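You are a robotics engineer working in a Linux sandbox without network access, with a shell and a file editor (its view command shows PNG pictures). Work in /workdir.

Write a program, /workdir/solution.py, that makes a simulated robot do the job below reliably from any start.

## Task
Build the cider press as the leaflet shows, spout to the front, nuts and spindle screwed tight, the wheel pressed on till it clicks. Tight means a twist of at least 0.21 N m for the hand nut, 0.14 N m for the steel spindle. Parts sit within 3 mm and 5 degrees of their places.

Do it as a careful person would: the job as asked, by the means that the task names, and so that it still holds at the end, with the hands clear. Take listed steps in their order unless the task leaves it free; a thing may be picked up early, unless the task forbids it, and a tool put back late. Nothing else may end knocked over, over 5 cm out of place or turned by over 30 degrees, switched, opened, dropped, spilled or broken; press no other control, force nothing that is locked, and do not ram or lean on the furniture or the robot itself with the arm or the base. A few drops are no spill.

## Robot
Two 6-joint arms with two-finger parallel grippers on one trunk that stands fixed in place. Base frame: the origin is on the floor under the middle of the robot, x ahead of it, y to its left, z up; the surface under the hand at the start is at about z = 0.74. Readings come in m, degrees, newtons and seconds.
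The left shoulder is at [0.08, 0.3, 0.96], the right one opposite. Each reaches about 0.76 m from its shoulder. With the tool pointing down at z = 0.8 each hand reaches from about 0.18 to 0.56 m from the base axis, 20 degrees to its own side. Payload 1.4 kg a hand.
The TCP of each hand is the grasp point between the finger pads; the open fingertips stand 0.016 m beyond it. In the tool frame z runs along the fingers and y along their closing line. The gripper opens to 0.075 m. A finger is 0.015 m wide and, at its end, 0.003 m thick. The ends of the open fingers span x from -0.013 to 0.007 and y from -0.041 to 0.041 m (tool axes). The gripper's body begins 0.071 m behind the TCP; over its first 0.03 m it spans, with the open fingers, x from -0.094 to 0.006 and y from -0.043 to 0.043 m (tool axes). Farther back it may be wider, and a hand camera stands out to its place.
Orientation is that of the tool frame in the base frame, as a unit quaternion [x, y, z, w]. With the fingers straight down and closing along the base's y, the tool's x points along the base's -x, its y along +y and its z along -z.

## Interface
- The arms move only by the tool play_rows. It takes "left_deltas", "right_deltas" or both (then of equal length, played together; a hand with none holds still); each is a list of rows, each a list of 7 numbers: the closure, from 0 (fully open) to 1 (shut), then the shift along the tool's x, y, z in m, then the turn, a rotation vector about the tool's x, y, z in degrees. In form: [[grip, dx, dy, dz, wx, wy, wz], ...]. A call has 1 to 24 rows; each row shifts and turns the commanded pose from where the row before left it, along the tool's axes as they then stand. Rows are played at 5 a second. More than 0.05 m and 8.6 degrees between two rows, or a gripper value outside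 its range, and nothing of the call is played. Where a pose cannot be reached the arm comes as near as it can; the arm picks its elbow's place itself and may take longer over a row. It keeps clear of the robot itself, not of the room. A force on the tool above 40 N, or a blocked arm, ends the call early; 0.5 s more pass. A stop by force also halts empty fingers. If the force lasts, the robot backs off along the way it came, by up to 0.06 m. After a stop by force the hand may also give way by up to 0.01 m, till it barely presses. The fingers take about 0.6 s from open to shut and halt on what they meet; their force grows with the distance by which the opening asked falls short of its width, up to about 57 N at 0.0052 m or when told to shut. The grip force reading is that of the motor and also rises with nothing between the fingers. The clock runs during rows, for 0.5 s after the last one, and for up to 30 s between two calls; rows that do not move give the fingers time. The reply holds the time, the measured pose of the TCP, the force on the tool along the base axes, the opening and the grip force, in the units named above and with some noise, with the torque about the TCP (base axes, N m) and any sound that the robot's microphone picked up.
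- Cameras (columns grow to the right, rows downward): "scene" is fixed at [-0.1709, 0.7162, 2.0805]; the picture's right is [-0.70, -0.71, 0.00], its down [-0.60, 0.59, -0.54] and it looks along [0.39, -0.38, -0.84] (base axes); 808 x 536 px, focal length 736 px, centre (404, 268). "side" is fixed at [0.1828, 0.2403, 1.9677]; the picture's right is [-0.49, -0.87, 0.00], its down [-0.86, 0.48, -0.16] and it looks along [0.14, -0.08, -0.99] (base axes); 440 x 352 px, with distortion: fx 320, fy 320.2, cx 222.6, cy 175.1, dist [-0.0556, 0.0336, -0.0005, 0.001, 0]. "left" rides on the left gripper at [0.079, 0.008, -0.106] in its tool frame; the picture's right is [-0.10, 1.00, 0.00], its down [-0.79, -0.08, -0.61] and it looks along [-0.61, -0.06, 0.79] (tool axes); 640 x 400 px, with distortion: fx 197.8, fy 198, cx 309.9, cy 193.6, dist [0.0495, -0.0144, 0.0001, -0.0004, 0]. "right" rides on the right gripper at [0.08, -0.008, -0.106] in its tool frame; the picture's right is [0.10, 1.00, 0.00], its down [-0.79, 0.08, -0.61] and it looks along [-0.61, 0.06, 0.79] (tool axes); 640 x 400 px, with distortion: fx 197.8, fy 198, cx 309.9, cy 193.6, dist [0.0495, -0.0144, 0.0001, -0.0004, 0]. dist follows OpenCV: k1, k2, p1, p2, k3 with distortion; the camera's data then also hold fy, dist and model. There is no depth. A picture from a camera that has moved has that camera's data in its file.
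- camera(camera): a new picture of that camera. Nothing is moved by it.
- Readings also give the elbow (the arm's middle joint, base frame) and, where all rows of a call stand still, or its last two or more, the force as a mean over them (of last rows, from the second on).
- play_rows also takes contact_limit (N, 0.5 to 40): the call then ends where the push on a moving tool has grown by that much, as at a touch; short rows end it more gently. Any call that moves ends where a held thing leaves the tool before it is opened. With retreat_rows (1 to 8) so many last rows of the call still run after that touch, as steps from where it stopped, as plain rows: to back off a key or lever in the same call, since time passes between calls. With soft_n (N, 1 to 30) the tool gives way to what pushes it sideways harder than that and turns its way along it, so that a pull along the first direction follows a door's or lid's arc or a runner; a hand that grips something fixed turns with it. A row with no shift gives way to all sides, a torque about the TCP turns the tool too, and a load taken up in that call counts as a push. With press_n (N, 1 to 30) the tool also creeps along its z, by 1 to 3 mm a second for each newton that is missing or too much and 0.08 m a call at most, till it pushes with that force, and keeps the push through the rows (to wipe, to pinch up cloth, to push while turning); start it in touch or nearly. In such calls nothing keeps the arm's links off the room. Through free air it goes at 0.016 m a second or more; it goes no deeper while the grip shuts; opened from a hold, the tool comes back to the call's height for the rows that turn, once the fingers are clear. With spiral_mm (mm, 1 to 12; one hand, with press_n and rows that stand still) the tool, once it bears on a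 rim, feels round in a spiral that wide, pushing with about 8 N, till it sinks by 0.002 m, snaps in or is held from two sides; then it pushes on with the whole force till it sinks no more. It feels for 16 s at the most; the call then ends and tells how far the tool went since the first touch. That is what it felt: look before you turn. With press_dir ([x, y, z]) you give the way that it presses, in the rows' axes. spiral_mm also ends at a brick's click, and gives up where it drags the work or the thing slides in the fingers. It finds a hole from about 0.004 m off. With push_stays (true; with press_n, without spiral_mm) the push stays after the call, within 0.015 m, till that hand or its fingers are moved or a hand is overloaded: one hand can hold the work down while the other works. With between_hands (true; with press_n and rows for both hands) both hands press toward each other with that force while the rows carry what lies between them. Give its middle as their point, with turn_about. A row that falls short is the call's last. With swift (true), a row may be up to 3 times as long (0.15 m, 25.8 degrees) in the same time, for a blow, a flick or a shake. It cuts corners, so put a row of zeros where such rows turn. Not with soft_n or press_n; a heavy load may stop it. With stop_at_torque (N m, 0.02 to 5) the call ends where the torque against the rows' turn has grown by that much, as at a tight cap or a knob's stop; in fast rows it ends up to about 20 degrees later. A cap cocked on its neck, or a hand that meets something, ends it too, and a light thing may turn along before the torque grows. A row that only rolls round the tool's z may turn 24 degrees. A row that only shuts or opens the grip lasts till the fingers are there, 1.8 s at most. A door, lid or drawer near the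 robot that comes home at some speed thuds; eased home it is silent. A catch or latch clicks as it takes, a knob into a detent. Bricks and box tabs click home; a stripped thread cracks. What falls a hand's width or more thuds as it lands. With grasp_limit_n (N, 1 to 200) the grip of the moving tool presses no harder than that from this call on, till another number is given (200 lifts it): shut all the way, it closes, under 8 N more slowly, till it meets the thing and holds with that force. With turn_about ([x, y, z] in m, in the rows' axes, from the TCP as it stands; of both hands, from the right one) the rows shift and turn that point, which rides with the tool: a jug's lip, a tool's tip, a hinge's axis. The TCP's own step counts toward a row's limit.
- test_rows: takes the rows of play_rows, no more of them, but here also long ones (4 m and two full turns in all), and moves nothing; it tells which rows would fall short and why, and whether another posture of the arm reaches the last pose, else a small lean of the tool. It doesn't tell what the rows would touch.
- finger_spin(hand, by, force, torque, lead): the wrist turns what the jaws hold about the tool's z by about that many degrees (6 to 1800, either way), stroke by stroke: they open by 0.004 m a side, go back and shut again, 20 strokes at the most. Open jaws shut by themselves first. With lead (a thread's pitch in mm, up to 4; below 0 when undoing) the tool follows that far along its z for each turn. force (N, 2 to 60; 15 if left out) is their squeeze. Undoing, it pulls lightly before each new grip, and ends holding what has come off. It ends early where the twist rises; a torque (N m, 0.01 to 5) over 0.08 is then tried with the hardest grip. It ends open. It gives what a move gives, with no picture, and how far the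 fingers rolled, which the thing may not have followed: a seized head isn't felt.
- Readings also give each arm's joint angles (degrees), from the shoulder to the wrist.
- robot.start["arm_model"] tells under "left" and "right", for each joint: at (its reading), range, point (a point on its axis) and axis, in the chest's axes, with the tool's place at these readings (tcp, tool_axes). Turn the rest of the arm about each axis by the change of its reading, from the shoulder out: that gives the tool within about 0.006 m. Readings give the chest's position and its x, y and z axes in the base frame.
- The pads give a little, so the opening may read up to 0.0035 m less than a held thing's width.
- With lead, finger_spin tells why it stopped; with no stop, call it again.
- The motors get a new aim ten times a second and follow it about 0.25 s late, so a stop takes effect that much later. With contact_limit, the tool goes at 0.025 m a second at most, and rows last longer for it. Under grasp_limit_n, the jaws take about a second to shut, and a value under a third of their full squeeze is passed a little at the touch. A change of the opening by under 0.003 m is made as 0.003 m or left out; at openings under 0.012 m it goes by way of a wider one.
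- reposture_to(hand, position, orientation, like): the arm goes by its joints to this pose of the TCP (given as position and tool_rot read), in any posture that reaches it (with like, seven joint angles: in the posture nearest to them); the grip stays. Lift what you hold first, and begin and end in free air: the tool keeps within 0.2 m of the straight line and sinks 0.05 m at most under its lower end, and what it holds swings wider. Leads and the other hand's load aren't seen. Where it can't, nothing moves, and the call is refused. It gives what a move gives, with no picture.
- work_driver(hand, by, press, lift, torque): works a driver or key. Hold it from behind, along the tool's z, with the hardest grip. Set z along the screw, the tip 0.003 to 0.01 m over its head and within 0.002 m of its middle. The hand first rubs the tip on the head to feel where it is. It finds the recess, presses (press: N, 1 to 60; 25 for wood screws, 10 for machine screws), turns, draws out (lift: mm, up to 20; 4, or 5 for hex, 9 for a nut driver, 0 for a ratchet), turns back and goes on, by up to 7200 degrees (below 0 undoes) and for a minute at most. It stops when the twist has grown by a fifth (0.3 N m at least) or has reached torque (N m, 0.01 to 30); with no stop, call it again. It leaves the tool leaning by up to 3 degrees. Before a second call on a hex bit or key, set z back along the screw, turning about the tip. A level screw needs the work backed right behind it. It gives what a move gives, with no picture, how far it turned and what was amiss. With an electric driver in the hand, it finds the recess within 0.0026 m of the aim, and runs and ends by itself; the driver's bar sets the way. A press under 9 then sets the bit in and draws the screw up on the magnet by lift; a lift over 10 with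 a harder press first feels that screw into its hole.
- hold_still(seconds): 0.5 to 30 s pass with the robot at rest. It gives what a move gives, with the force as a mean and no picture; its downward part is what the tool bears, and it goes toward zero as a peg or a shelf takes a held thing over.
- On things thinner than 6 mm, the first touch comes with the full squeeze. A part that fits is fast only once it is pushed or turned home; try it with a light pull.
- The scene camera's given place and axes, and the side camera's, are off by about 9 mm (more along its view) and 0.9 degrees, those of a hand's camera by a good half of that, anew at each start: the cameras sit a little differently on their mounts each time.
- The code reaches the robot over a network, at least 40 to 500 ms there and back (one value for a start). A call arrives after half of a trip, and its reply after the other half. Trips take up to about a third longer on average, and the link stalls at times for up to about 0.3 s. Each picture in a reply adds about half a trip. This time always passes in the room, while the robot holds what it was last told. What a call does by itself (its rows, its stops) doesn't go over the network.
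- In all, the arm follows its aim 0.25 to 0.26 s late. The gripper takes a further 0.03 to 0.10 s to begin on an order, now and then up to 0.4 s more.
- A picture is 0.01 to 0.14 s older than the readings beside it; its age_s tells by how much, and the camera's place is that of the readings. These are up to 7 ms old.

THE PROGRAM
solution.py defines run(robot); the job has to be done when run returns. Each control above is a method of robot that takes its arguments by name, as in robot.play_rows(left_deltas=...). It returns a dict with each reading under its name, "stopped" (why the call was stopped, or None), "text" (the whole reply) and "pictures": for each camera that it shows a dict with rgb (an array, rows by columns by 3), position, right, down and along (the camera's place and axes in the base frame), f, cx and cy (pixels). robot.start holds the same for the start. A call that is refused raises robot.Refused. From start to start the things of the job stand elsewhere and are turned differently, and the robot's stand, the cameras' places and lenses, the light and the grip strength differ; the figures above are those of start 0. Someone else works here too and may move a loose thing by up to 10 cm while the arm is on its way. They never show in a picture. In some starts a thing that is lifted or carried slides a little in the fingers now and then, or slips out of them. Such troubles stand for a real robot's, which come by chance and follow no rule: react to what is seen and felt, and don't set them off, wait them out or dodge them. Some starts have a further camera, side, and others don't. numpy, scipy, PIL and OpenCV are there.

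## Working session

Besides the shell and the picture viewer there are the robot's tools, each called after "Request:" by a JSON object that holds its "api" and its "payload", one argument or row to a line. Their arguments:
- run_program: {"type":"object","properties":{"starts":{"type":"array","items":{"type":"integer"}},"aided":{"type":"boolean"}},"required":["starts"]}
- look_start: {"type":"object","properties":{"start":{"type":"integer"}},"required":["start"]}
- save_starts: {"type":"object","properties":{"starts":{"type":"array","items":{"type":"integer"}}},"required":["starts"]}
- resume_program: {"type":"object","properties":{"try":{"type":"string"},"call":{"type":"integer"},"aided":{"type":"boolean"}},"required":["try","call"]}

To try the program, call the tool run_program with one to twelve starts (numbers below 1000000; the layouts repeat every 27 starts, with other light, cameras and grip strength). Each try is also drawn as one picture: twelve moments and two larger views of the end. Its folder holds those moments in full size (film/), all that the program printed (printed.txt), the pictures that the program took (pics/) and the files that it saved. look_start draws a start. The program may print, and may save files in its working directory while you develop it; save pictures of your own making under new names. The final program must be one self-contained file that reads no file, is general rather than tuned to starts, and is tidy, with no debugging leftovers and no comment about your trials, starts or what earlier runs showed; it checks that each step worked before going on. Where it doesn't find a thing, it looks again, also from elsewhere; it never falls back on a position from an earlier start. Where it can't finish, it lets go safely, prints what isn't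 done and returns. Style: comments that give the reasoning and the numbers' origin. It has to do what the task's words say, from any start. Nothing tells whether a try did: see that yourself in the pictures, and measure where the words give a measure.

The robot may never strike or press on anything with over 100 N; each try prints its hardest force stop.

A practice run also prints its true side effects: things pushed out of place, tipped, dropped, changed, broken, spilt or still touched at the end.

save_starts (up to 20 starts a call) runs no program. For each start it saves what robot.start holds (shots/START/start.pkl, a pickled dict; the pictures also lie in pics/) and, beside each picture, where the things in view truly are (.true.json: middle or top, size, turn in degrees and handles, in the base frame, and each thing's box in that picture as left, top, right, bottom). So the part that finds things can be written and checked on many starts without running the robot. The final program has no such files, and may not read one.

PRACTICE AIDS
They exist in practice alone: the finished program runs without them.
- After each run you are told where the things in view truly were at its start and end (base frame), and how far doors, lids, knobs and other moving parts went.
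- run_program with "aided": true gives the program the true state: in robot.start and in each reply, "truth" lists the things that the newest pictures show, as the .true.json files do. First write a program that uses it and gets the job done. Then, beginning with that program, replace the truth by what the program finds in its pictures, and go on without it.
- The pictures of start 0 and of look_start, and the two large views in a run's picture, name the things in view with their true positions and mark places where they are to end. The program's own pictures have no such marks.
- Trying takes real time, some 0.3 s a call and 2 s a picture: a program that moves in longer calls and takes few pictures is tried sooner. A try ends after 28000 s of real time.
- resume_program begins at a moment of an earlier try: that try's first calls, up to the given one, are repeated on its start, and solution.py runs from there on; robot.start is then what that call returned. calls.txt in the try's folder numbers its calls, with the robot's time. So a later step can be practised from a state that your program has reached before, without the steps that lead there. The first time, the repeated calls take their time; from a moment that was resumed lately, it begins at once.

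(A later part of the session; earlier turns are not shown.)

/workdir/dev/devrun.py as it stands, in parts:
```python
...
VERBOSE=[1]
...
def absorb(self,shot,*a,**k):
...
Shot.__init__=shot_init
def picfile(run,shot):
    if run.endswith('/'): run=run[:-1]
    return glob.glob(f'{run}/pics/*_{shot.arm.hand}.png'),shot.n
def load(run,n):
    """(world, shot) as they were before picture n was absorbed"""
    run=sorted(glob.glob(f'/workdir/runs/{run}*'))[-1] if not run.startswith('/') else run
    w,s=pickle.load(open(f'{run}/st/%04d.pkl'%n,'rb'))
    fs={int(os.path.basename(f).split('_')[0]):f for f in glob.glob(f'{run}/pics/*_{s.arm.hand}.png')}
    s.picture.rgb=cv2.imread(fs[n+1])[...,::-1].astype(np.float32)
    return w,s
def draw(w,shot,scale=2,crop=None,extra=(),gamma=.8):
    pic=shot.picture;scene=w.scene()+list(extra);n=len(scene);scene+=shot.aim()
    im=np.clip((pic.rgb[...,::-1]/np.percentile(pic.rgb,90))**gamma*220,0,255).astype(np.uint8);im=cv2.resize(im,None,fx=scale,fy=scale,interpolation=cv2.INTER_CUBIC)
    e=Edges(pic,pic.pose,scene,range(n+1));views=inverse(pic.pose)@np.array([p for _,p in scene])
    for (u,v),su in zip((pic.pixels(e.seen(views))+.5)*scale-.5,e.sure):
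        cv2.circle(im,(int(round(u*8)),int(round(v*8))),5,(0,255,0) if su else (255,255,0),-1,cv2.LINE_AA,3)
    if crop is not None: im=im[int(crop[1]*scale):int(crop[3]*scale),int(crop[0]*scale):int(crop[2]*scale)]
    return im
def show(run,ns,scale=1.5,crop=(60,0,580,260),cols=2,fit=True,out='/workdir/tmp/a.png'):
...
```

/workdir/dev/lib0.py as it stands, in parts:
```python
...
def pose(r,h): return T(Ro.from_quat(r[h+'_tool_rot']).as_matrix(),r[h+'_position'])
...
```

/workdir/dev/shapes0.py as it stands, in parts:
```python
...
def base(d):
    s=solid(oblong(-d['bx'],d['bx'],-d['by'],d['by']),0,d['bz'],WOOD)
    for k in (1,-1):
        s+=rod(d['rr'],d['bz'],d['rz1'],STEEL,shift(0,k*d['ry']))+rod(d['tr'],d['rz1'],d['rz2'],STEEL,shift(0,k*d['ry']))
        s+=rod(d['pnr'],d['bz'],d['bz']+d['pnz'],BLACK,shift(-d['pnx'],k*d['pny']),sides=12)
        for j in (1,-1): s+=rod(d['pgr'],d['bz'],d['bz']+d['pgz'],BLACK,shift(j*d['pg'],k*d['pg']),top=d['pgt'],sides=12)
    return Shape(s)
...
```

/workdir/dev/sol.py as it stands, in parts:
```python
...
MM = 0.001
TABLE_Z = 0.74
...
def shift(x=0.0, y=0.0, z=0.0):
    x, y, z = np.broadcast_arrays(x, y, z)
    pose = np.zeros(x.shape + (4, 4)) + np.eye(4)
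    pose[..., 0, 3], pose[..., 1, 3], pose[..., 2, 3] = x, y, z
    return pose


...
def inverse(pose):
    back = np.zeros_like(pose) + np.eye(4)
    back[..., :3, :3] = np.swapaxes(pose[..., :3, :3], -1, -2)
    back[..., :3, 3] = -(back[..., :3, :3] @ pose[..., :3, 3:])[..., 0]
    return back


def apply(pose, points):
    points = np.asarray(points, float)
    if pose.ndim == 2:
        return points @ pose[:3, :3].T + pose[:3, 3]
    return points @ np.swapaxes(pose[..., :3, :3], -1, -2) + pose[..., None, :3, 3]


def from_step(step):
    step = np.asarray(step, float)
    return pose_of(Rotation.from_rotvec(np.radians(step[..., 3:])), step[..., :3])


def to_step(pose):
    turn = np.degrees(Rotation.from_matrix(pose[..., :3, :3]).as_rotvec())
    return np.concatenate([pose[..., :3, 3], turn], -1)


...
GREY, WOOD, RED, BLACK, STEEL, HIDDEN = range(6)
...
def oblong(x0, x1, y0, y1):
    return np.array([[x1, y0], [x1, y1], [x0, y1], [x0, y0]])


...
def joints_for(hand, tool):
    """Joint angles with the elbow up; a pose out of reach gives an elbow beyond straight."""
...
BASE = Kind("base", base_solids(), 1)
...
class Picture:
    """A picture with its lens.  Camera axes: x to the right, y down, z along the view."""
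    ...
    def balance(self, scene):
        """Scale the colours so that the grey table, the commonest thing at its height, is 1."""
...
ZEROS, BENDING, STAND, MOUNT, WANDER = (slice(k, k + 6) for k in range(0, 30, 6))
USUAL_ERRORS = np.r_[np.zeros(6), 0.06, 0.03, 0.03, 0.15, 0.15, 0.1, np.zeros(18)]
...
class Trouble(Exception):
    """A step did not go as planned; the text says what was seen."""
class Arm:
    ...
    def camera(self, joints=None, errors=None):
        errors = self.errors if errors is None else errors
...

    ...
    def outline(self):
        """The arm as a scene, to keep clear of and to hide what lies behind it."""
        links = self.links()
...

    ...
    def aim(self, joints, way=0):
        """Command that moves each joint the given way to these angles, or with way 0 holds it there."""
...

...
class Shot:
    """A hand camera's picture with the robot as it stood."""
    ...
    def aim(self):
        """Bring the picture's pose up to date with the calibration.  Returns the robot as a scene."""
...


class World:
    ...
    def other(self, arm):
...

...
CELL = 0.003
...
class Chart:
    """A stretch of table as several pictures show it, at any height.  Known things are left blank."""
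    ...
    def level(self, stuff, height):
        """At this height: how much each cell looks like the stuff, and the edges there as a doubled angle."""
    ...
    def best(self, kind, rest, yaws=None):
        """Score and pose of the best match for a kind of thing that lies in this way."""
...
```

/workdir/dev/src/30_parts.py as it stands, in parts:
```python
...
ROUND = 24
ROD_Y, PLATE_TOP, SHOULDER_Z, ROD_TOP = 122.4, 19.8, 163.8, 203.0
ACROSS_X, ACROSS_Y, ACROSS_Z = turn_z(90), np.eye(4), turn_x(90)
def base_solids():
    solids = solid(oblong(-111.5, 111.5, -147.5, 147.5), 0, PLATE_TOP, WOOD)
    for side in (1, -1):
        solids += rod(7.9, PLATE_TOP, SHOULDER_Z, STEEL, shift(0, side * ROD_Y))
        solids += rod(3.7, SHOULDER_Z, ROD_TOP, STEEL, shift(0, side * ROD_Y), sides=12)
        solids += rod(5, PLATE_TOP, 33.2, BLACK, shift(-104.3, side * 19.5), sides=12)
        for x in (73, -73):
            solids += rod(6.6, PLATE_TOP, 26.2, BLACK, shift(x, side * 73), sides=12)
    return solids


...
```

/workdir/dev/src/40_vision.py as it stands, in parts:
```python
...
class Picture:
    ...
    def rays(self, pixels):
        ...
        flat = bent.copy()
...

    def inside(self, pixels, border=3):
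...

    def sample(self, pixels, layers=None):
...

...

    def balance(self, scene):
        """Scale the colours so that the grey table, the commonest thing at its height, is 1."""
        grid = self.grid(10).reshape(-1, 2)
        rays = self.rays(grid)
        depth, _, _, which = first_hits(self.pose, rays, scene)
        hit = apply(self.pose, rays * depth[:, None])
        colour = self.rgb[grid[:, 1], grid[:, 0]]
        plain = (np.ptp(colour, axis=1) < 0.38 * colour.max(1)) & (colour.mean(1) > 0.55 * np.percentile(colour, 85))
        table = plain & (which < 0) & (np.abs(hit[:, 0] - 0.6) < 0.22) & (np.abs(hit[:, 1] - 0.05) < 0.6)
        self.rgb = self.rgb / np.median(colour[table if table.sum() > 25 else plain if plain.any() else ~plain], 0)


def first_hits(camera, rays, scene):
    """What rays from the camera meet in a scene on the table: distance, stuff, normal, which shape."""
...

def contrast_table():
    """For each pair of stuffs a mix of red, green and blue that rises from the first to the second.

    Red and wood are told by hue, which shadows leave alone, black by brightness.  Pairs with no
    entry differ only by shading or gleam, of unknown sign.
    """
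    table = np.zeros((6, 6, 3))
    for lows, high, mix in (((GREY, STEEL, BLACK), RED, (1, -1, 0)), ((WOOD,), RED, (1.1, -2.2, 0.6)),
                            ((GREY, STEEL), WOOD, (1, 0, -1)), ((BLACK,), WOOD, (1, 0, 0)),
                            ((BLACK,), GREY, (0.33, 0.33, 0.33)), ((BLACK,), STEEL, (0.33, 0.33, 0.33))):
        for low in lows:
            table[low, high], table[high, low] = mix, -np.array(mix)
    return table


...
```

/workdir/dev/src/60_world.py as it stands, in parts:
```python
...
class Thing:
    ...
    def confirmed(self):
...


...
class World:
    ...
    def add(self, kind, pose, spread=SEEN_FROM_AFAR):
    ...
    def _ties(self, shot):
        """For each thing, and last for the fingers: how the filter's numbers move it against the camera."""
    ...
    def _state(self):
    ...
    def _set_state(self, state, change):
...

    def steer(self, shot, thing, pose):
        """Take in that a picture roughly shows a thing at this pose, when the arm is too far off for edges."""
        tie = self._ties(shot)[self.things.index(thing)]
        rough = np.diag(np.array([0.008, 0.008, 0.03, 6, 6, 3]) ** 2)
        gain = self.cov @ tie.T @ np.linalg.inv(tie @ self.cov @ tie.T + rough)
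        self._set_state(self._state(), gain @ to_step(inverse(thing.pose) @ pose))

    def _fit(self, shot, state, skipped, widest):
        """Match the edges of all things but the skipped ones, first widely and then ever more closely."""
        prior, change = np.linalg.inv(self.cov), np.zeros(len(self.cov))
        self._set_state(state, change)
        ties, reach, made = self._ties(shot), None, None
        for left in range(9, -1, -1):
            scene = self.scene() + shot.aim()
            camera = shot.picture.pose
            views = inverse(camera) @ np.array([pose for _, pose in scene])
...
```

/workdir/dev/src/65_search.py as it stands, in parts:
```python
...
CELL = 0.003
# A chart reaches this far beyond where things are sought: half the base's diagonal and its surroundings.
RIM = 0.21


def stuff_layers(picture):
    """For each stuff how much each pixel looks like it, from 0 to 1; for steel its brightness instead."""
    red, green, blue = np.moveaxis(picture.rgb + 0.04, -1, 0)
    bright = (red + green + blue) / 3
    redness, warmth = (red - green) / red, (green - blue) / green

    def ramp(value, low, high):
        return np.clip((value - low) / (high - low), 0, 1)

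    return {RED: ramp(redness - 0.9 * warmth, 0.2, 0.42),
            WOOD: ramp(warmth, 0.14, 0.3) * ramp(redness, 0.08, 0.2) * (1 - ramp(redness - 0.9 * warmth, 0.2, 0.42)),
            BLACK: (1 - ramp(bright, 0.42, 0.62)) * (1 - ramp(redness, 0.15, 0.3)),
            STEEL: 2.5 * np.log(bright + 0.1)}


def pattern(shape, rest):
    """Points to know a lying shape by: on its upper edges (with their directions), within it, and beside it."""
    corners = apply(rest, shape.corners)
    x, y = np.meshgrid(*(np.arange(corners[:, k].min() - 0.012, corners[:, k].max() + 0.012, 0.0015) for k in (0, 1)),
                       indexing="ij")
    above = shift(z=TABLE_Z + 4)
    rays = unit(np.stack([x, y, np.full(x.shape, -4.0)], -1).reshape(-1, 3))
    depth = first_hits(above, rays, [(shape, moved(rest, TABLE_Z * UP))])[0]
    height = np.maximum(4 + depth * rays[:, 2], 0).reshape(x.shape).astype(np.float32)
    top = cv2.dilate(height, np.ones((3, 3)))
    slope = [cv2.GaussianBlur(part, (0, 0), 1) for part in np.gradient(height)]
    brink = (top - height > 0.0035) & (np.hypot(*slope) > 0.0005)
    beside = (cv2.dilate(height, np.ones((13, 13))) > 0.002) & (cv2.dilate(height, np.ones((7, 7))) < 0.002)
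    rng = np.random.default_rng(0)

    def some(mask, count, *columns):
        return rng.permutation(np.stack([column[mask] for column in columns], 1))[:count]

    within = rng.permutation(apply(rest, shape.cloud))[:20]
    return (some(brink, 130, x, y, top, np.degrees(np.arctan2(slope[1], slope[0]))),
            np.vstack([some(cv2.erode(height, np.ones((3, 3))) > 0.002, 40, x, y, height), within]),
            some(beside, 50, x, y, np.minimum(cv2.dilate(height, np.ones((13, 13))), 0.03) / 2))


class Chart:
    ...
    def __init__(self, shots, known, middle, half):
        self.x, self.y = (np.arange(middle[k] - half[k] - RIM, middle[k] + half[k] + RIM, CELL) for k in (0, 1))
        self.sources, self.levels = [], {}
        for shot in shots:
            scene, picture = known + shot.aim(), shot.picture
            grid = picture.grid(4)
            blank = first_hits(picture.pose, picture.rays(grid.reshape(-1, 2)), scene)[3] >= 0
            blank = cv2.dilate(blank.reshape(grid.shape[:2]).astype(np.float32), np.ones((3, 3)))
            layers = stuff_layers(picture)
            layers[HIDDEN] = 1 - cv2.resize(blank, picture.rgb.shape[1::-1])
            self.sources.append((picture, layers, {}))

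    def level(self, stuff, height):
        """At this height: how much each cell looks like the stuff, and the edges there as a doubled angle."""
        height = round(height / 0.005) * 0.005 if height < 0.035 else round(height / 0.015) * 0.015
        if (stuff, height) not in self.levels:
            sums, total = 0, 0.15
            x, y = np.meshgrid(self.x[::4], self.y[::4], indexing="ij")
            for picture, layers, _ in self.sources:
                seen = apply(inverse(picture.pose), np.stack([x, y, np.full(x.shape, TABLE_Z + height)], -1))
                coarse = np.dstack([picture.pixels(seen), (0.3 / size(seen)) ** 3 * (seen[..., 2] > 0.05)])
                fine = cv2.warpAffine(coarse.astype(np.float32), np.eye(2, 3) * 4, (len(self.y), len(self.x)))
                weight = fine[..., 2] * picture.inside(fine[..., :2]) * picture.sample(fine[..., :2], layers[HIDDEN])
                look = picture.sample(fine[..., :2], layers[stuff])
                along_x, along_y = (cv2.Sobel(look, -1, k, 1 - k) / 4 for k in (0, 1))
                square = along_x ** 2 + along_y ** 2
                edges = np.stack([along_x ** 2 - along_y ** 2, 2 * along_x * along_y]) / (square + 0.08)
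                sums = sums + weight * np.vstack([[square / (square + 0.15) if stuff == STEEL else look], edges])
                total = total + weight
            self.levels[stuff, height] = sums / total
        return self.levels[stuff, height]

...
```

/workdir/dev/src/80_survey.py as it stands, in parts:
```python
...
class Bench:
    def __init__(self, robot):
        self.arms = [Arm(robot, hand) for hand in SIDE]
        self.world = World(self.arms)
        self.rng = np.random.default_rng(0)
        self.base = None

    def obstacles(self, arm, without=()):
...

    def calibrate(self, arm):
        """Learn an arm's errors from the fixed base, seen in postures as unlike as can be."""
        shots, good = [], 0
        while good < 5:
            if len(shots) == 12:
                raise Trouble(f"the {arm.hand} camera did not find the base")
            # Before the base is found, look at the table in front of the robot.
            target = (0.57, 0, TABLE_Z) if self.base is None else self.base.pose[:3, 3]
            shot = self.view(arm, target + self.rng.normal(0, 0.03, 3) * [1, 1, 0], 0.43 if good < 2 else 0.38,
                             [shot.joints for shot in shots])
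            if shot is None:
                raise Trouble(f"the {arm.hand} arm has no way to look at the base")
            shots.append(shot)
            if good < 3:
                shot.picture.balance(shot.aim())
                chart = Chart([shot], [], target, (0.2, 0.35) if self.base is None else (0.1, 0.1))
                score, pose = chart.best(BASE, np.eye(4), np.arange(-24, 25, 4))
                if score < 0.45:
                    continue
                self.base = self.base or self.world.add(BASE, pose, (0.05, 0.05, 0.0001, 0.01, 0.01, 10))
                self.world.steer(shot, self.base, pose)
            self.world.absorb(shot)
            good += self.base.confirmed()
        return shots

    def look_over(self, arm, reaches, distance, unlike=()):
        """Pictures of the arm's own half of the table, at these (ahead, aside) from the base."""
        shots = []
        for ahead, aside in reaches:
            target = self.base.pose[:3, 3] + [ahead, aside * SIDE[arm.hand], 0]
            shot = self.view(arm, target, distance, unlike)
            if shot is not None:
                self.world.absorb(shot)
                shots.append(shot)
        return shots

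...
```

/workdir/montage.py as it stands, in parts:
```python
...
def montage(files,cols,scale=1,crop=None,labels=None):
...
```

```bash
cd /workdir/dev; cat > t10.py <<'E'
from devrun import *
VERBOSE[0]=0
show('011_start0',[5,7,9,11,16,18,20,22,24,27,36,38,40,42,44,46],scale=1,crop=(0,0,640,260),cols=2)
E
python t10.py; cat ../runs/011_start13/calls.txt | tail -30
```

```text
24 46.8 s play_rows
25 46.9 s camera
26 49.6 s play_rows
27 52.8 s play_rows
28 56.0 s play_rows
29 56.1 s camera
30 59.5 s play_rows
31 62.6 s play_rows
32 62.7 s camera
33 65.5 s play_rows
34 65.6 s camera
35 71.0 s play_rows
36 71.1 s camera
37 75.0 s play_rows
38 78.4 s play_rows
39 78.5 s camera
40 81.9 s play_rows
41 85.1 s play_rows
42 85.2 s camera
43 88.2 s play_rows
44 88.3 s camera
45 93.8 s play_rows
46 93.9 s camera
47 97.9 s play_rows
48 101.5 s play_rows
49 101.6 s camera
50 105.8 s play_rows
51 105.9 s camera
52 109.3 s play_rows
53 109.5 s cameraTraceback (most recent call last):
  File "/workdir/dev/t10.py", line 3, in <module>
    show('011_start0',[5,7,9,11,16,18,20,22,24,27,36,38,40,42,44,46],scale=1,crop=(0,0,640,260),cols=2)
    ~~~~^^^^^^^^^^^^^^^^^^^^^^^^^^^^^^^^^^^^^^^^^^^^^^^^^^^^^^^^^^^^^^^^^^^^^^^^^^^^^^^^^^^^^^^^^^^^^^^
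  File "/workdir/dev/devrun.py", line 68, in show
    w,s=load(run,n)
        ~~~~^^^^^^^
  File "/workdir/dev/devrun.py", line 54, in load
    s.picture.rgb=cv2.imread(fs[n+1])[...,::-1].astype(np.float32)
                             ~~^^^^^
KeyError: 8
```

View /workdir/tmp/a.png

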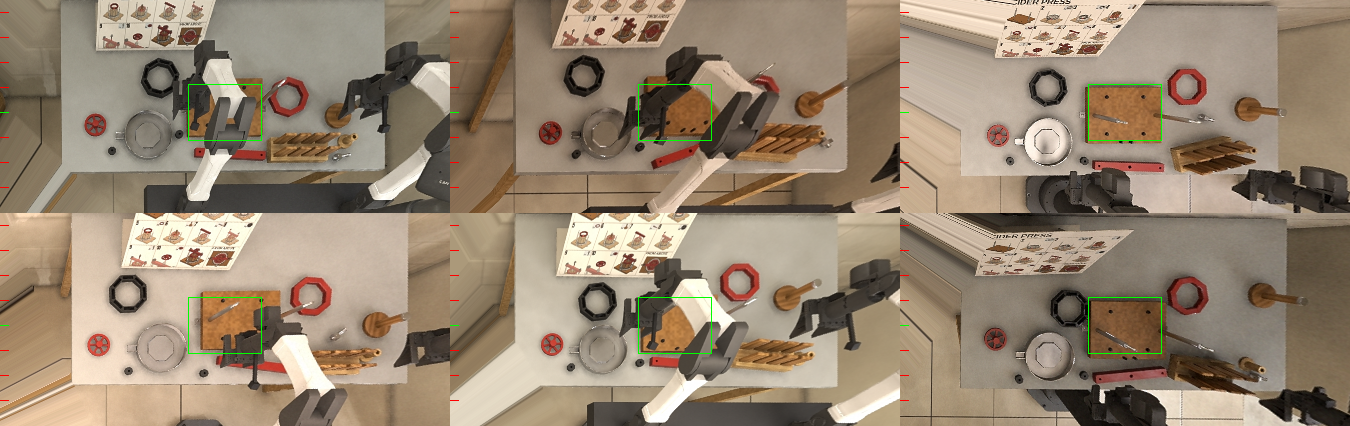

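```bash
cd /workdir; ls runs/011_start0/pics | grep png | tr '\n' ' '; ls runs/011_start0/st | tr '\n' ' '; cat runs/011_start0/calls.txt | tr '\n' ';'
```

```text
000_left.png 000_right.png 000_scene.png 000_side.png 006_left.png 009_left.png 011_left.png 014_left.png 018_left.png 020_left.png 023_left.png 025_left.png 028_left.png 030_left.png 034_right.png 037_right.png 039_right.png 043_right.png 046_right.png 048_right.png 051_right.png 053_right.png 056_right.png 058_right.png 0005.pkl 0007.pkl 0009.pkl 0011.pkl 0014.pkl 0016.pkl 0018.pkl 0020.pkl 0022.pkl 0024.pkl 0027.pkl 0029.pkl 0031.pkl 0034.pkl 0036.pkl 0038.pkl 0040.pkl 0042.pkl 0044.pkl 0046.pkl 1 0.9 s reposture_to;2 1.9 s reposture_to;3 5.6 s play_rows;4 8.1 s play_rows;5 8.2 s camera;6 12.0 s play_rows;7 12.2 s camera;8 16.9 s play_rows;9 17.0 s camera;10 20.5 s play_rows;11 20.6 s camera;12 24.2 s play_rows;13 27.7 s play_rows;14 27.8 s camera;15 30.4 s play_rows;16 30.5 s camera;17 34.5 s play_rows;18 34.6 s camera;19 37.0 s play_rows;20 37.2 s camera;21 39.9 s play_rows;22 40.1 s camera;23 44.0 s play_rows;24 44.2 s camera;25 46.7 s play_rows;26 51.4 s play_rows;27 51.5 s camera;28 56.7 s play_rows;29 56.8 s camera;30 60.3 s play_rows;31 60.5 s camera;32 64.3 s play_rows;33 67.5 s play_rows;34 67.7 s camera;35 72.5 s play_rows;36 72.6 s camera;37 75.9 s play_rows;38 76.0 s camera;39 79.0 s play_rows;40 79.1 s camera;41 81.5 s play_rows;42 81.7 s camera;43 84.1 s play_rows;44 84.3 s camera;45 87.8 s play_rows;46 88.0 s camera;47 91.9 s play_rows;
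```

```bash
cd /workdir/dev; python - <<'E'
p='devrun.py';s=open(p).read()
s=s.replace('''    fs={int(os.path.basename(f).split('_')[0]):f for f in glob.glob(f'{run}/pics/*_{s.arm.hand}.png')}
    s.picture.rgb=cv2.imread(fs[n+1])[...,::-1].astype(np.float32)
''','''    s.picture.rgb=cv2.imread(picfile(run,n))[...,::-1].astype(np.float32)
''')
s=s.replace('''def picfile(run,shot):
    if run.endswith('/'): run=run[:-1]
    return glob.glob(f'{run}/pics/*_{shot.arm.hand}.png'),shot.n
''','''def rundir(run): return sorted(glob.glob(f'/workdir/runs/{run}')or glob.glob(f'/workdir/runs/{run}*'))[-1] if not run.startswith('/') else run
def picfile(run,n):
    run=rundir(run)
    fs=sorted((f for f in glob.glob(f'{run}/pics/*.png') if not os.path.basename(f).startswith('000')),key=lambda f:int(os.path.basename(f).split('_')[0]))
    cs=[int(l.split()[0]) for l in open(f'{run}/calls.txt') if l.split()[-1]=='camera']
    return fs[cs.index(n)-len(cs)]
''')
s=s.replace("    run=sorted(glob.glob(f'/workdir/runs/{run}*'))[-1] if not run.startswith('/') else run\n","    run=rundir(run)\n")
open(p,'w').write(s)
E
python t10.py; df -h /workdir | tail -1
```

```text
/dev/vda        252G  2.6G   79G   4% /
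```

View /workdir/tmp/a.png

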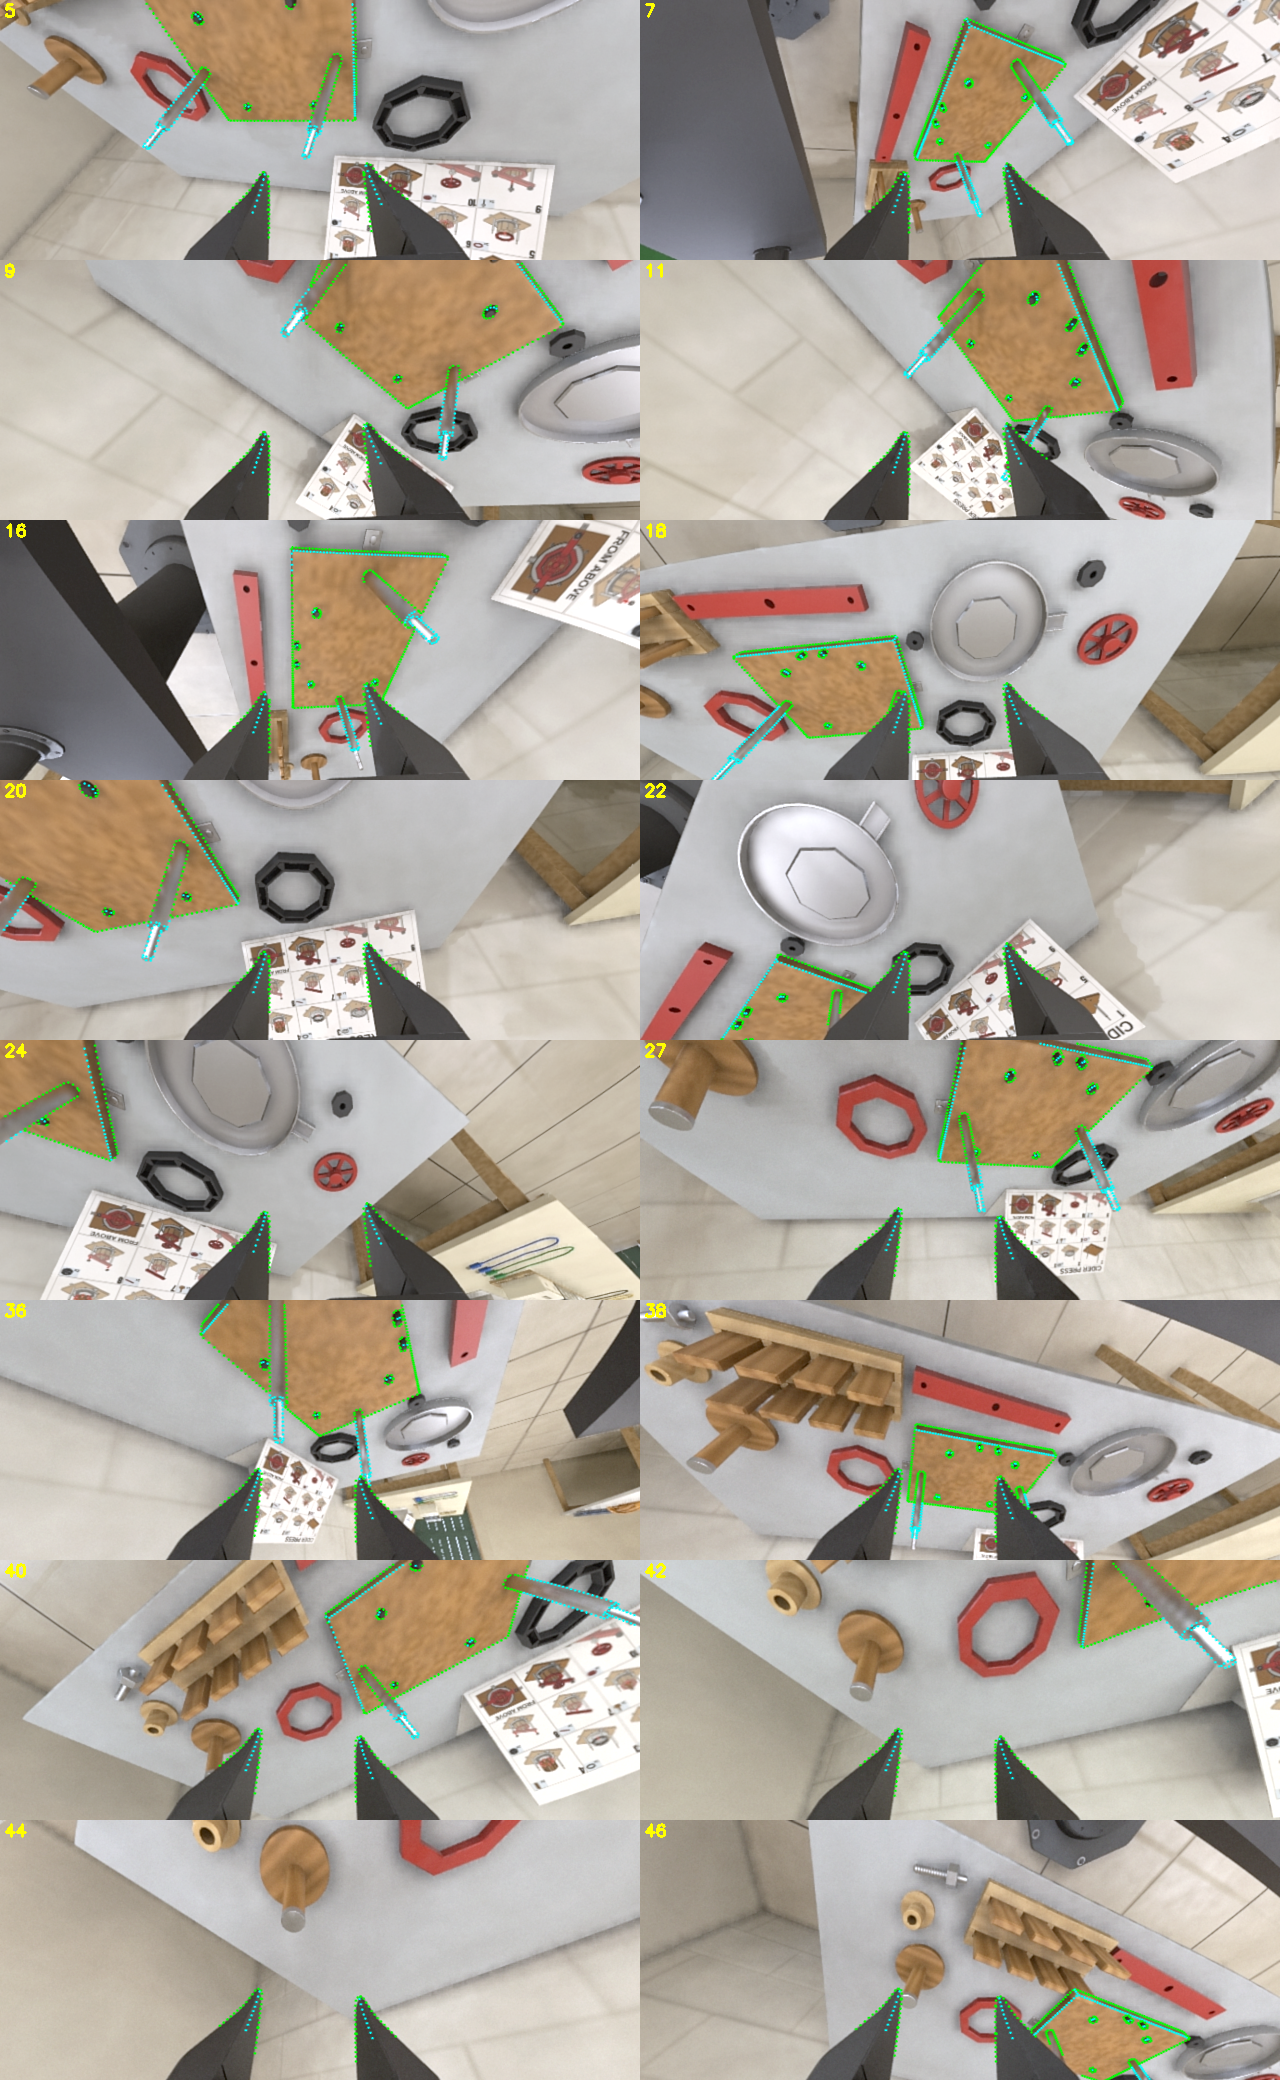

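```bash
cd /workdir; python - <<'E'
import glob,cv2
from montage import montage
fs=sorted(glob.glob('runs/011_start13/pics/*_right.png'))[1:]
cv2.imwrite('tmp/a.png',montage(fs,3,0.7,(0,0,640,260),[f[-13:-10] for f in fs]))
E
```

```text
(no output)
```

View /workdir/tmp/a.png

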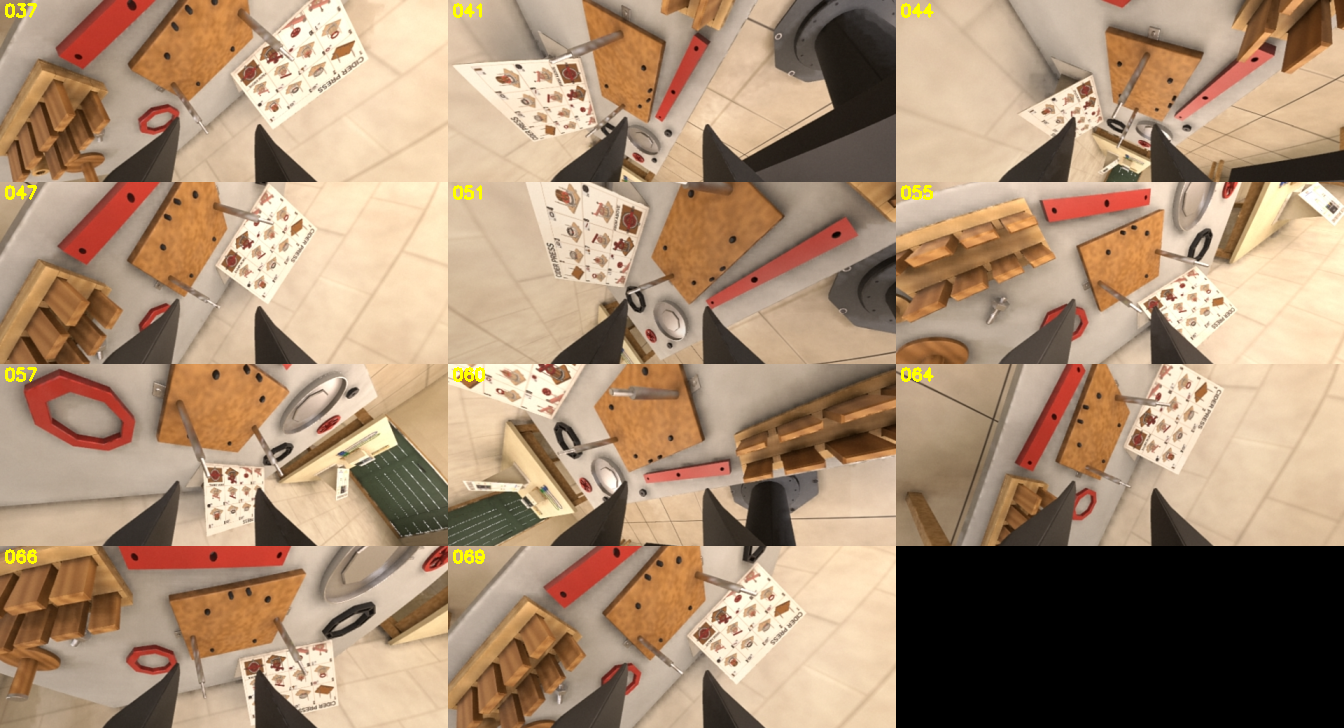

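```bash
cd /workdir/dev; cat >> devrun.py <<'E'
import json
def offline_shot(f,arm,other=None):
    d=json.load(open(f[:-4]+'.json'));d['rgb']=cv2.imread(f)[...,::-1]
    s=Shot.__new__(Shot);s.arm=arm;s.picture=Picture(d);s.joints=joints_for(arm.hand,s.picture.pose@inverse(arm.mount));s.width=75;s.other=[] if other is None else other.outline()
    return s
E
cat ../runs/011_start13/pics/037_right.json; echo; cat > t10.py <<'E'
from devrun import *
from montage import montage
VERBOSE[0]=1
w,s=load('011_start13',25);arm=w.arms[1];base=w.things[0];print(to_step(base.pose))
ims=[]
for f in sorted(glob.glob('../runs/011_start13/pics/*_right.png'))[1:]:
    shot=offline_shot(f,arm);shot.picture.balance(shot.aim())
    ch=Chart([shot],[],base.pose[:3,3],(.1,.1));sc,p=ch.best(BASE,np.eye(4),np.arange(-24,25,4));print(f[-13:],sc,to_step(inverse(base.pose)@p))
    im=cv2.cvtColor((ch.level(WOOD,.02)[0]*255).astype(np.uint8),cv2.COLOR_GRAY2BGR)
    for q,c in((p,(0,255,0)),(base.pose,(0,0,255))):
        c4=apply(q,np.c_[oblong(-.1115,.1115,-.1475,.1475),np.zeros(4)]);cv2.polylines(im,[np.c_[(c4[:,1]-ch.y[0])/CELL,(c4[:,0]-ch.x[0])/CELL].astype(np.int32)],True,c)
    ims.append(im[::-1,::-1])
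cv2.imwrite('../tmp/a.png',montage(ims,6))
E
python t10.py
```

```text
{"position": [0.2653, 0.1835, 1.0834], "right": [0.3689, 0.6735, 0.6406], "down": [0.0329, -0.6982, 0.7152], "along": [0.9289, -0.2427, -0.2797], "f": 197.8, "cx": 309.9, "cy": 193.6, "fy": 198.0, "dist": [0.0495, -0.0144, 0.0001, -0.0004, 0], "model": "radial", "age_s": 0.025}
[ 0.59  0.21  0.74 -0.    0.    0.65]
037_right.png 0.43443507 [ 0.01  0.01 -0.    0.   -0.   -4.65]
041_right.png 0.41455618 [ 0.01  0.   -0.    0.   -0.   -4.65]
044_right.png 0.43564788 [ 0.03  0.   -0.    0.   -0.   -0.65]
047_right.png 0.39586636 [ 0.01  0.01 -0.    0.   -0.   -4.65]
051_right.png 0.3792285 [ 0.    0.06 -0.    0.   -0.   -4.65]
055_right.png 0.41726664 [ 0.02  0.   -0.    0.   -0.   -4.65]
057_right.png 0.4065097 [  0.02   0.02  -0.     0.    -0.   -12.65]
060_right.png 0.34567767 [ -0.01   0.07  -0.     0.    -0.   -24.65]
064_right.png 0.32778007 [ 0.01  0.01 -0.    0.   -0.   -4.65]
066_right.png 0.44277596 [ 0.01  0.01 -0.    0.   -0.   -4.65]
069_right.png 0.42158133 [ 0.01  0.01 -0.    0.   -0.   -4.65]
```

View /workdir/tmp/a.png

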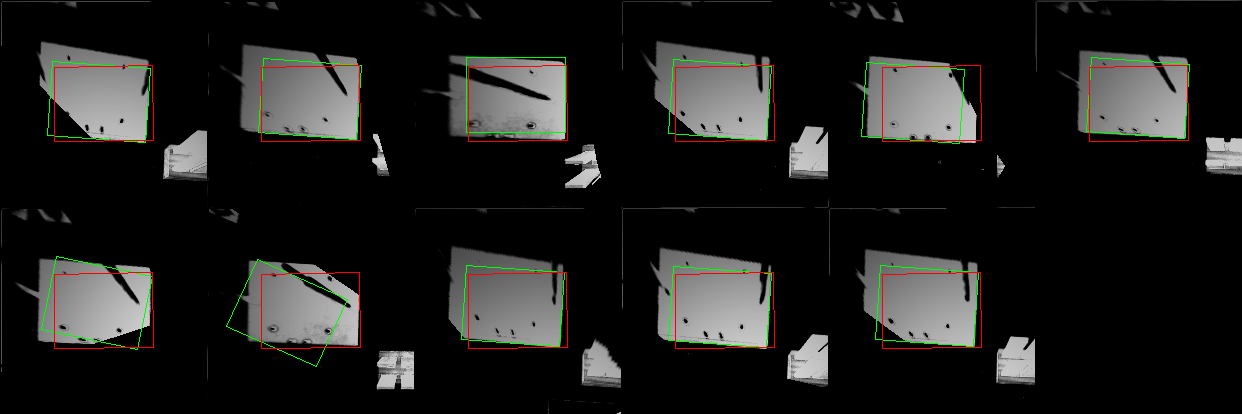

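```bash
cd /workdir/dev; python - <<'E'
p='src/60_world.py';s=open(p).read()
a=s.index("    def steer(self");b=s.index("    def _fit(self")
s=s[:a]+'''    def steer(self, shot, base, rng):
        """Match the base's plate by its colour while an arm is still too far off for edges.

        Poses are drawn from what the filter allows, then again and again from round the best of them.
        Returns whether wood was found within the plate's outline and none beside it.
        """
        picture, robot = shot.picture, shot.aim()
        picture.balance(robot)
        wood = (2 * stuff_layers(picture)[WOOD] - 1) * picture.uncovered(robot)
        view, points, signs = inverse(picture.pose) @ base.pose, [], []
        for inward in (-25, -12, -4, 4, 12, 40):
            corners = oblong(inward - PLATE[0], PLATE[0] - inward, inward - PLATE[1], PLATE[1] - inward) * MM
            for one, other in zip(corners, np.roll(corners, 1, 0)):
                # A side that faces the camera ends at the table, the others at the plate's top.
                height = PLATE_TOP * MM * ((inverse(view)[:2, 3] - one) @ (one + other) < 0)
                points += [(*point, height) for point in np.linspace(one, other, 8, endpoint=False)]
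                signs += [np.sign(inward)] * 8
        tie = self._ties(shot)[self.things.index(base)]
        allowed = tie @ self.cov @ tie.T
        best = rng.multivariate_normal(np.zeros(6), allowed, 100)
        for _ in range(12):
            steps = rng.multivariate_normal(best.mean(0), 1.7 * np.cov(best.T), 1000)
            pixels = picture.pixels(apply(view @ from_step(steps), points))
            shown = picture.sample(pixels, wood) * picture.inside(pixels) * signs
            score = shown.mean(1) - 0.004 * (steps @ np.linalg.inv(allowed) * steps).sum(1)
            best = steps[np.argsort(-score)[:80]]
        if score.max() < 0.55:
            return False
        rough = 2 * np.cov(best.T) + np.diag(np.array([0.001, 0.001, 0.001, 0.3, 0.3, 0.3]) ** 2)
        self._set_state(self._state(), self.cov @ tie.T @ np.linalg.solve(allowed + rough, best.mean(0)))
        return True

'''+s[b:]
open(p,'w').write(s)
p='src/30_parts.py';s=open(p).read()
s=s.replace("ROD_Y, PLATE_TOP, SHOULDER_Z, ROD_TOP = 122.4,","PLATE, ROD_Y, PLATE_TOP, SHOULDER_Z, ROD_TOP = (111.5, 147.5), 122.4,").replace("oblong(-111.5, 111.5, -147.5, 147.5)","oblong(-PLATE[0], PLATE[0], -PLATE[1], PLATE[1])")
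open(p,'w').write(s)
p='src/65_search.py';s=open(p).read()
a=s.index("def stuff_layers");b=s.index("def pattern")
layers=s[a:b];s=s[:a]+s[b:]
s=s.replace('''            scene, picture = known + shot.aim(), shot.picture
            grid = picture.grid(4)
            blank = first_hits(picture.pose, picture.rays(grid.reshape(-1, 2)), scene)[3] >= 0
            blank = cv2.dilate(blank.reshape(grid.shape[:2]).astype(np.float32), np.ones((3, 3)))
            layers = stuff_layers(picture)
            layers[HIDDEN] = 1 - cv2.resize(blank, picture.rgb.shape[1::-1])
            self.sources.append((picture, layers, {}))
''','''            layers = {HIDDEN: shot.picture.uncovered(known + shot.aim()), **stuff_layers(shot.picture)}
            self.sources.append((shot.picture, layers))
''').replace("for picture, layers, _ in","for picture, layers in")
s=s.replace('''# A chart reaches this far beyond where things are sought: half the base's diagonal and its surroundings.
RIM = 0.21''','''# A chart reaches this far beyond where things are sought: half the beam and its surroundings.
RIM = 0.165''')
open(p,'w').write(s)
p='src/40_vision.py';s=open(p).read()
s=s.replace('''    def balance(self, scene):''','''    def uncovered(self, scene):
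        """1 for the pixels that show nothing of this scene, else 0."""
        grid = self.grid(4)
        covered = first_hits(self.pose, self.rays(grid.reshape(-1, 2)), scene)[3] >= 0
        covered = cv2.dilate(covered.reshape(grid.shape[:2]).astype(np.float32), np.ones((3, 3)))
        return 1 - cv2.resize(covered, self.rgb.shape[1::-1])

    def balance(self, scene):''')
s=s.replace("def contrast_table():",layers+"def contrast_table():")
open(p,'w').write(s)
p='src/80_survey.py';s=open(p).read()
a=s.index("    def calibrate(self");b=s.index("    def look_over")
s=s[:a]+'''    def calibrate(self, arm):
        """Learn an arm's errors from the fixed base, seen in postures as unlike as can be."""
        shots, good = [], 0
        for _ in range(14):
            target = self.base.pose[:3, 3] + self.rng.normal(0, 0.03 if good else 0.06, 3) * [1, 1, 0]
            shot = self.view(arm, target, 0.43 if good < 2 else 0.38, [shot.joints for shot in shots])
            if shot is not None:
                shots.append(shot)
                if good >= 3 or self.world.steer(shot, self.base, self.rng):
                    self.world.absorb(shot)
                    good += self.base.confirmed()
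            if good == 5:
                return shots
        raise Trouble(f"the {arm.hand} camera did not find the base")

'''+s[b:]
s=s.replace("        self.base = None\n","""        # All that is taken for granted of the base: it stands somewhere within reach, about square to the robot.
        self.base = self.world.add(BASE, shift(0.57, 0.05, TABLE_Z), (0.08, 0.14, 0.0001, 0.01, 0.01, 8))
""")
open(p,'w').write(s)
E
python build.py; cat > t10.py <<'E'
from devrun import *
from montage import montage
VERBOSE[0]=0
rng=np.random.default_rng(0)
ims=[]
for run,n,k,fresh in (('011_start13',25,1,0),('011_start13',5,0,1),('011_start0',24,1,0),('011_start0',5,0,1)):
  hand=('left','right')[k]
  for f in sorted(glob.glob(f'../runs/{run}/pics/*_{hand}.png'))[1:(12 if k and run[-1]=='3' else 6)]:
    w,s=load(run,n);arm=w.arms[k];base=w.things[0]
    if fresh:
        w=World(w.arms);arm.errors=USUAL_ERRORS.copy();base=w.add(BASE, shift(0.57, 0.05, TABLE_Z), (0.08, 0.14, 0.0001, 0.01, 0.01, 8))
    shot=offline_shot(f,arm);t=time.time();ok=w.steer(shot,base,rng);t=time.time()-t;c=arm.camera(shot.joints)
    ims.append(draw(w,shot,.6,(60,0,580,260)))
    w.absorb(shot);print(f[-13:],ok,'%.2f'%t,'%.2f'%base.match,base.points,to_step(inverse(c)@shot.picture.pose)*[1e3,1e3,1e3,1,1,1],arm.errors[ZEROS])
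cv2.imwrite('../tmp/a.png',montage(ims,5))
E
python t10.py
```

```text
037_right.png True 0.19 0.91 212 [-3.83 -1.11  8.05  0.28  0.17  0.12] [ 0.29  0.65  0.99  1.53  0.28 -2.63]
041_right.png True 0.17 0.90 248 [-2.1  -3.75  9.45  0.26 -0.02  0.15] [ 0.53  0.73  0.94  1.32  0.52 -2.16]
044_right.png True 0.16 0.92 303 [-2.41 -3.12  8.06  0.06  0.7  -0.5 ] [ 0.4   0.47  0.65  1.    0.55 -2.04]
047_right.png True 0.17 0.91 246 [-5.26  0.84  8.89  0.52  0.28  0.05] [ 0.2   0.86  0.86  0.96  0.31 -2.75]
051_right.png True 0.18 0.86 186 [-2.94 -0.07  7.89  0.58  0.69 -0.18] [ 0.13  0.57  0.95  1.38  0.32 -2.58]
055_right.png True 0.17 0.87 269 [ 1.76  0.28  4.46  0.14 -0.55  0.09] [ 0.62  0.38  0.64  1.03  0.32 -1.78]
057_right.png True 0.18 0.90 224 [-1.46  2.46  6.42  0.81 -0.49  0.19] [ 0.48  0.33  0.8   1.29  0.4  -2.29]
060_right.png True 0.18 0.89 285 [-2.95 -0.05  1.64  0.38  0.81 -0.01] [ 0.43  0.6   0.81  0.84  0.55 -2.1 ]
064_right.png True 0.17 0.91 252 [-2.53  2.3   9.38  0.39 -0.11  0.13] [ 0.39  0.86  1.    0.98  0.34 -2.71]
066_right.png True 0.17 0.93 286 [-4.06  2.56  5.08  0.55  0.3   0.22] [ 0.11  0.57  0.98  1.47  0.18 -2.33]
069_right.png True 0.16 0.92 236 [-2.72  2.57 10.11  0.63 -0.21  0.5 ] [ 0.3   0.77  0.89  0.79  0.24 -2.43]
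/006_left.png True 0.18 0.91 296 [ -5.79  -0.84 -10.04   1.14  -0.07  -0.93] [-0.24  0.16  0.23  0.24  0.86 -0.35]
/009_left.png True 0.19 0.92 208 [-0.33 -8.7   1.34  0.12  0.22  0.07] [-0.23  0.2   0.26  0.19  0.45 -0.01]
/011_left.png True 0.18 0.82 218 [ -2.08 -13.6    0.69   0.82   0.25  -0.83] [-0.2   0.06  0.27  0.7   0.47  0.06]
/015_left.png True 0.18 0.95 218 [-0.73 -6.72 -1.45  1.49 -0.07  0.63] [-0.21  0.1   0.15  0.18  0.9  -0.25]
/018_left.png True 0.18 0.65 224 [-3.2  -2.17 -5.36 -0.09 -0.58 -0.15] [-0.23 -0.56 -0.16  1.72  2.44 -0.34]
034_right.png True 0.18 0.89 241 [ 1.11 -8.48  1.81 -0.31 -0.46  0.25] [ 0.22 -1.03 -0.86 -2.22  0.41  1.15]
037_right.png True 0.18 0.88 182 [ 3.16 -7.25 10.66 -0.16 -0.8  -0.27] [ 0.62 -0.51 -1.09 -2.96  0.71  1.42]
039_right.png True 0.18 0.90 276 [ 9.5  -3.35  2.6   0.12 -0.56 -0.43] [ 0.47 -1.16 -0.84 -2.35  0.6   1.3 ]
043_right.png True 0.18 0.91 243 [-5.49 -9.46 -0.38 -0.86  0.91  0.24] [ 0.42 -0.63 -1.1  -2.47  0.37  1.57]
046_right.png True 0.18 0.89 216 [ 5.42 -5.51  3.05 -0.4  -0.69 -0.84] [ 0.14 -0.49 -1.07 -2.58  0.57  0.85]
/006_left.png True 0.18 0.86 163 [-3.75 -5.23 -5.86  2.75 -0.42 -2.1 ] [ 0.02 -0.03 -0.18 -0.07 -0.66  0.12]
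/009_left.png True 0.17 0.93 273 [-3.92  0.05 -7.38  0.54 -0.59 -0.09] [ 0.06  0.09 -0.06 -0.16 -0.97  0.51]
/011_left.png True 0.19 0.41 207 [-3.32  2.98 -8.03 -0.4  -0.28 -0.15] [-0.16 -1.86 -1.56 -0.65 -0.48  0.38]
/014_left.png True 0.18 0.92 268 [ 1.89 -3.8  -5.66  0.05  0.27  0.57] [ 0.03  0.17  0.04 -0.27 -1.    0.56]
/018_left.png True 0.18 0.95 290 [-4.3   0.39 -3.85  0.23 -1.18 -0.25] [ 0.08  0.1  -0.1  -0.18 -0.86  0.36]
```

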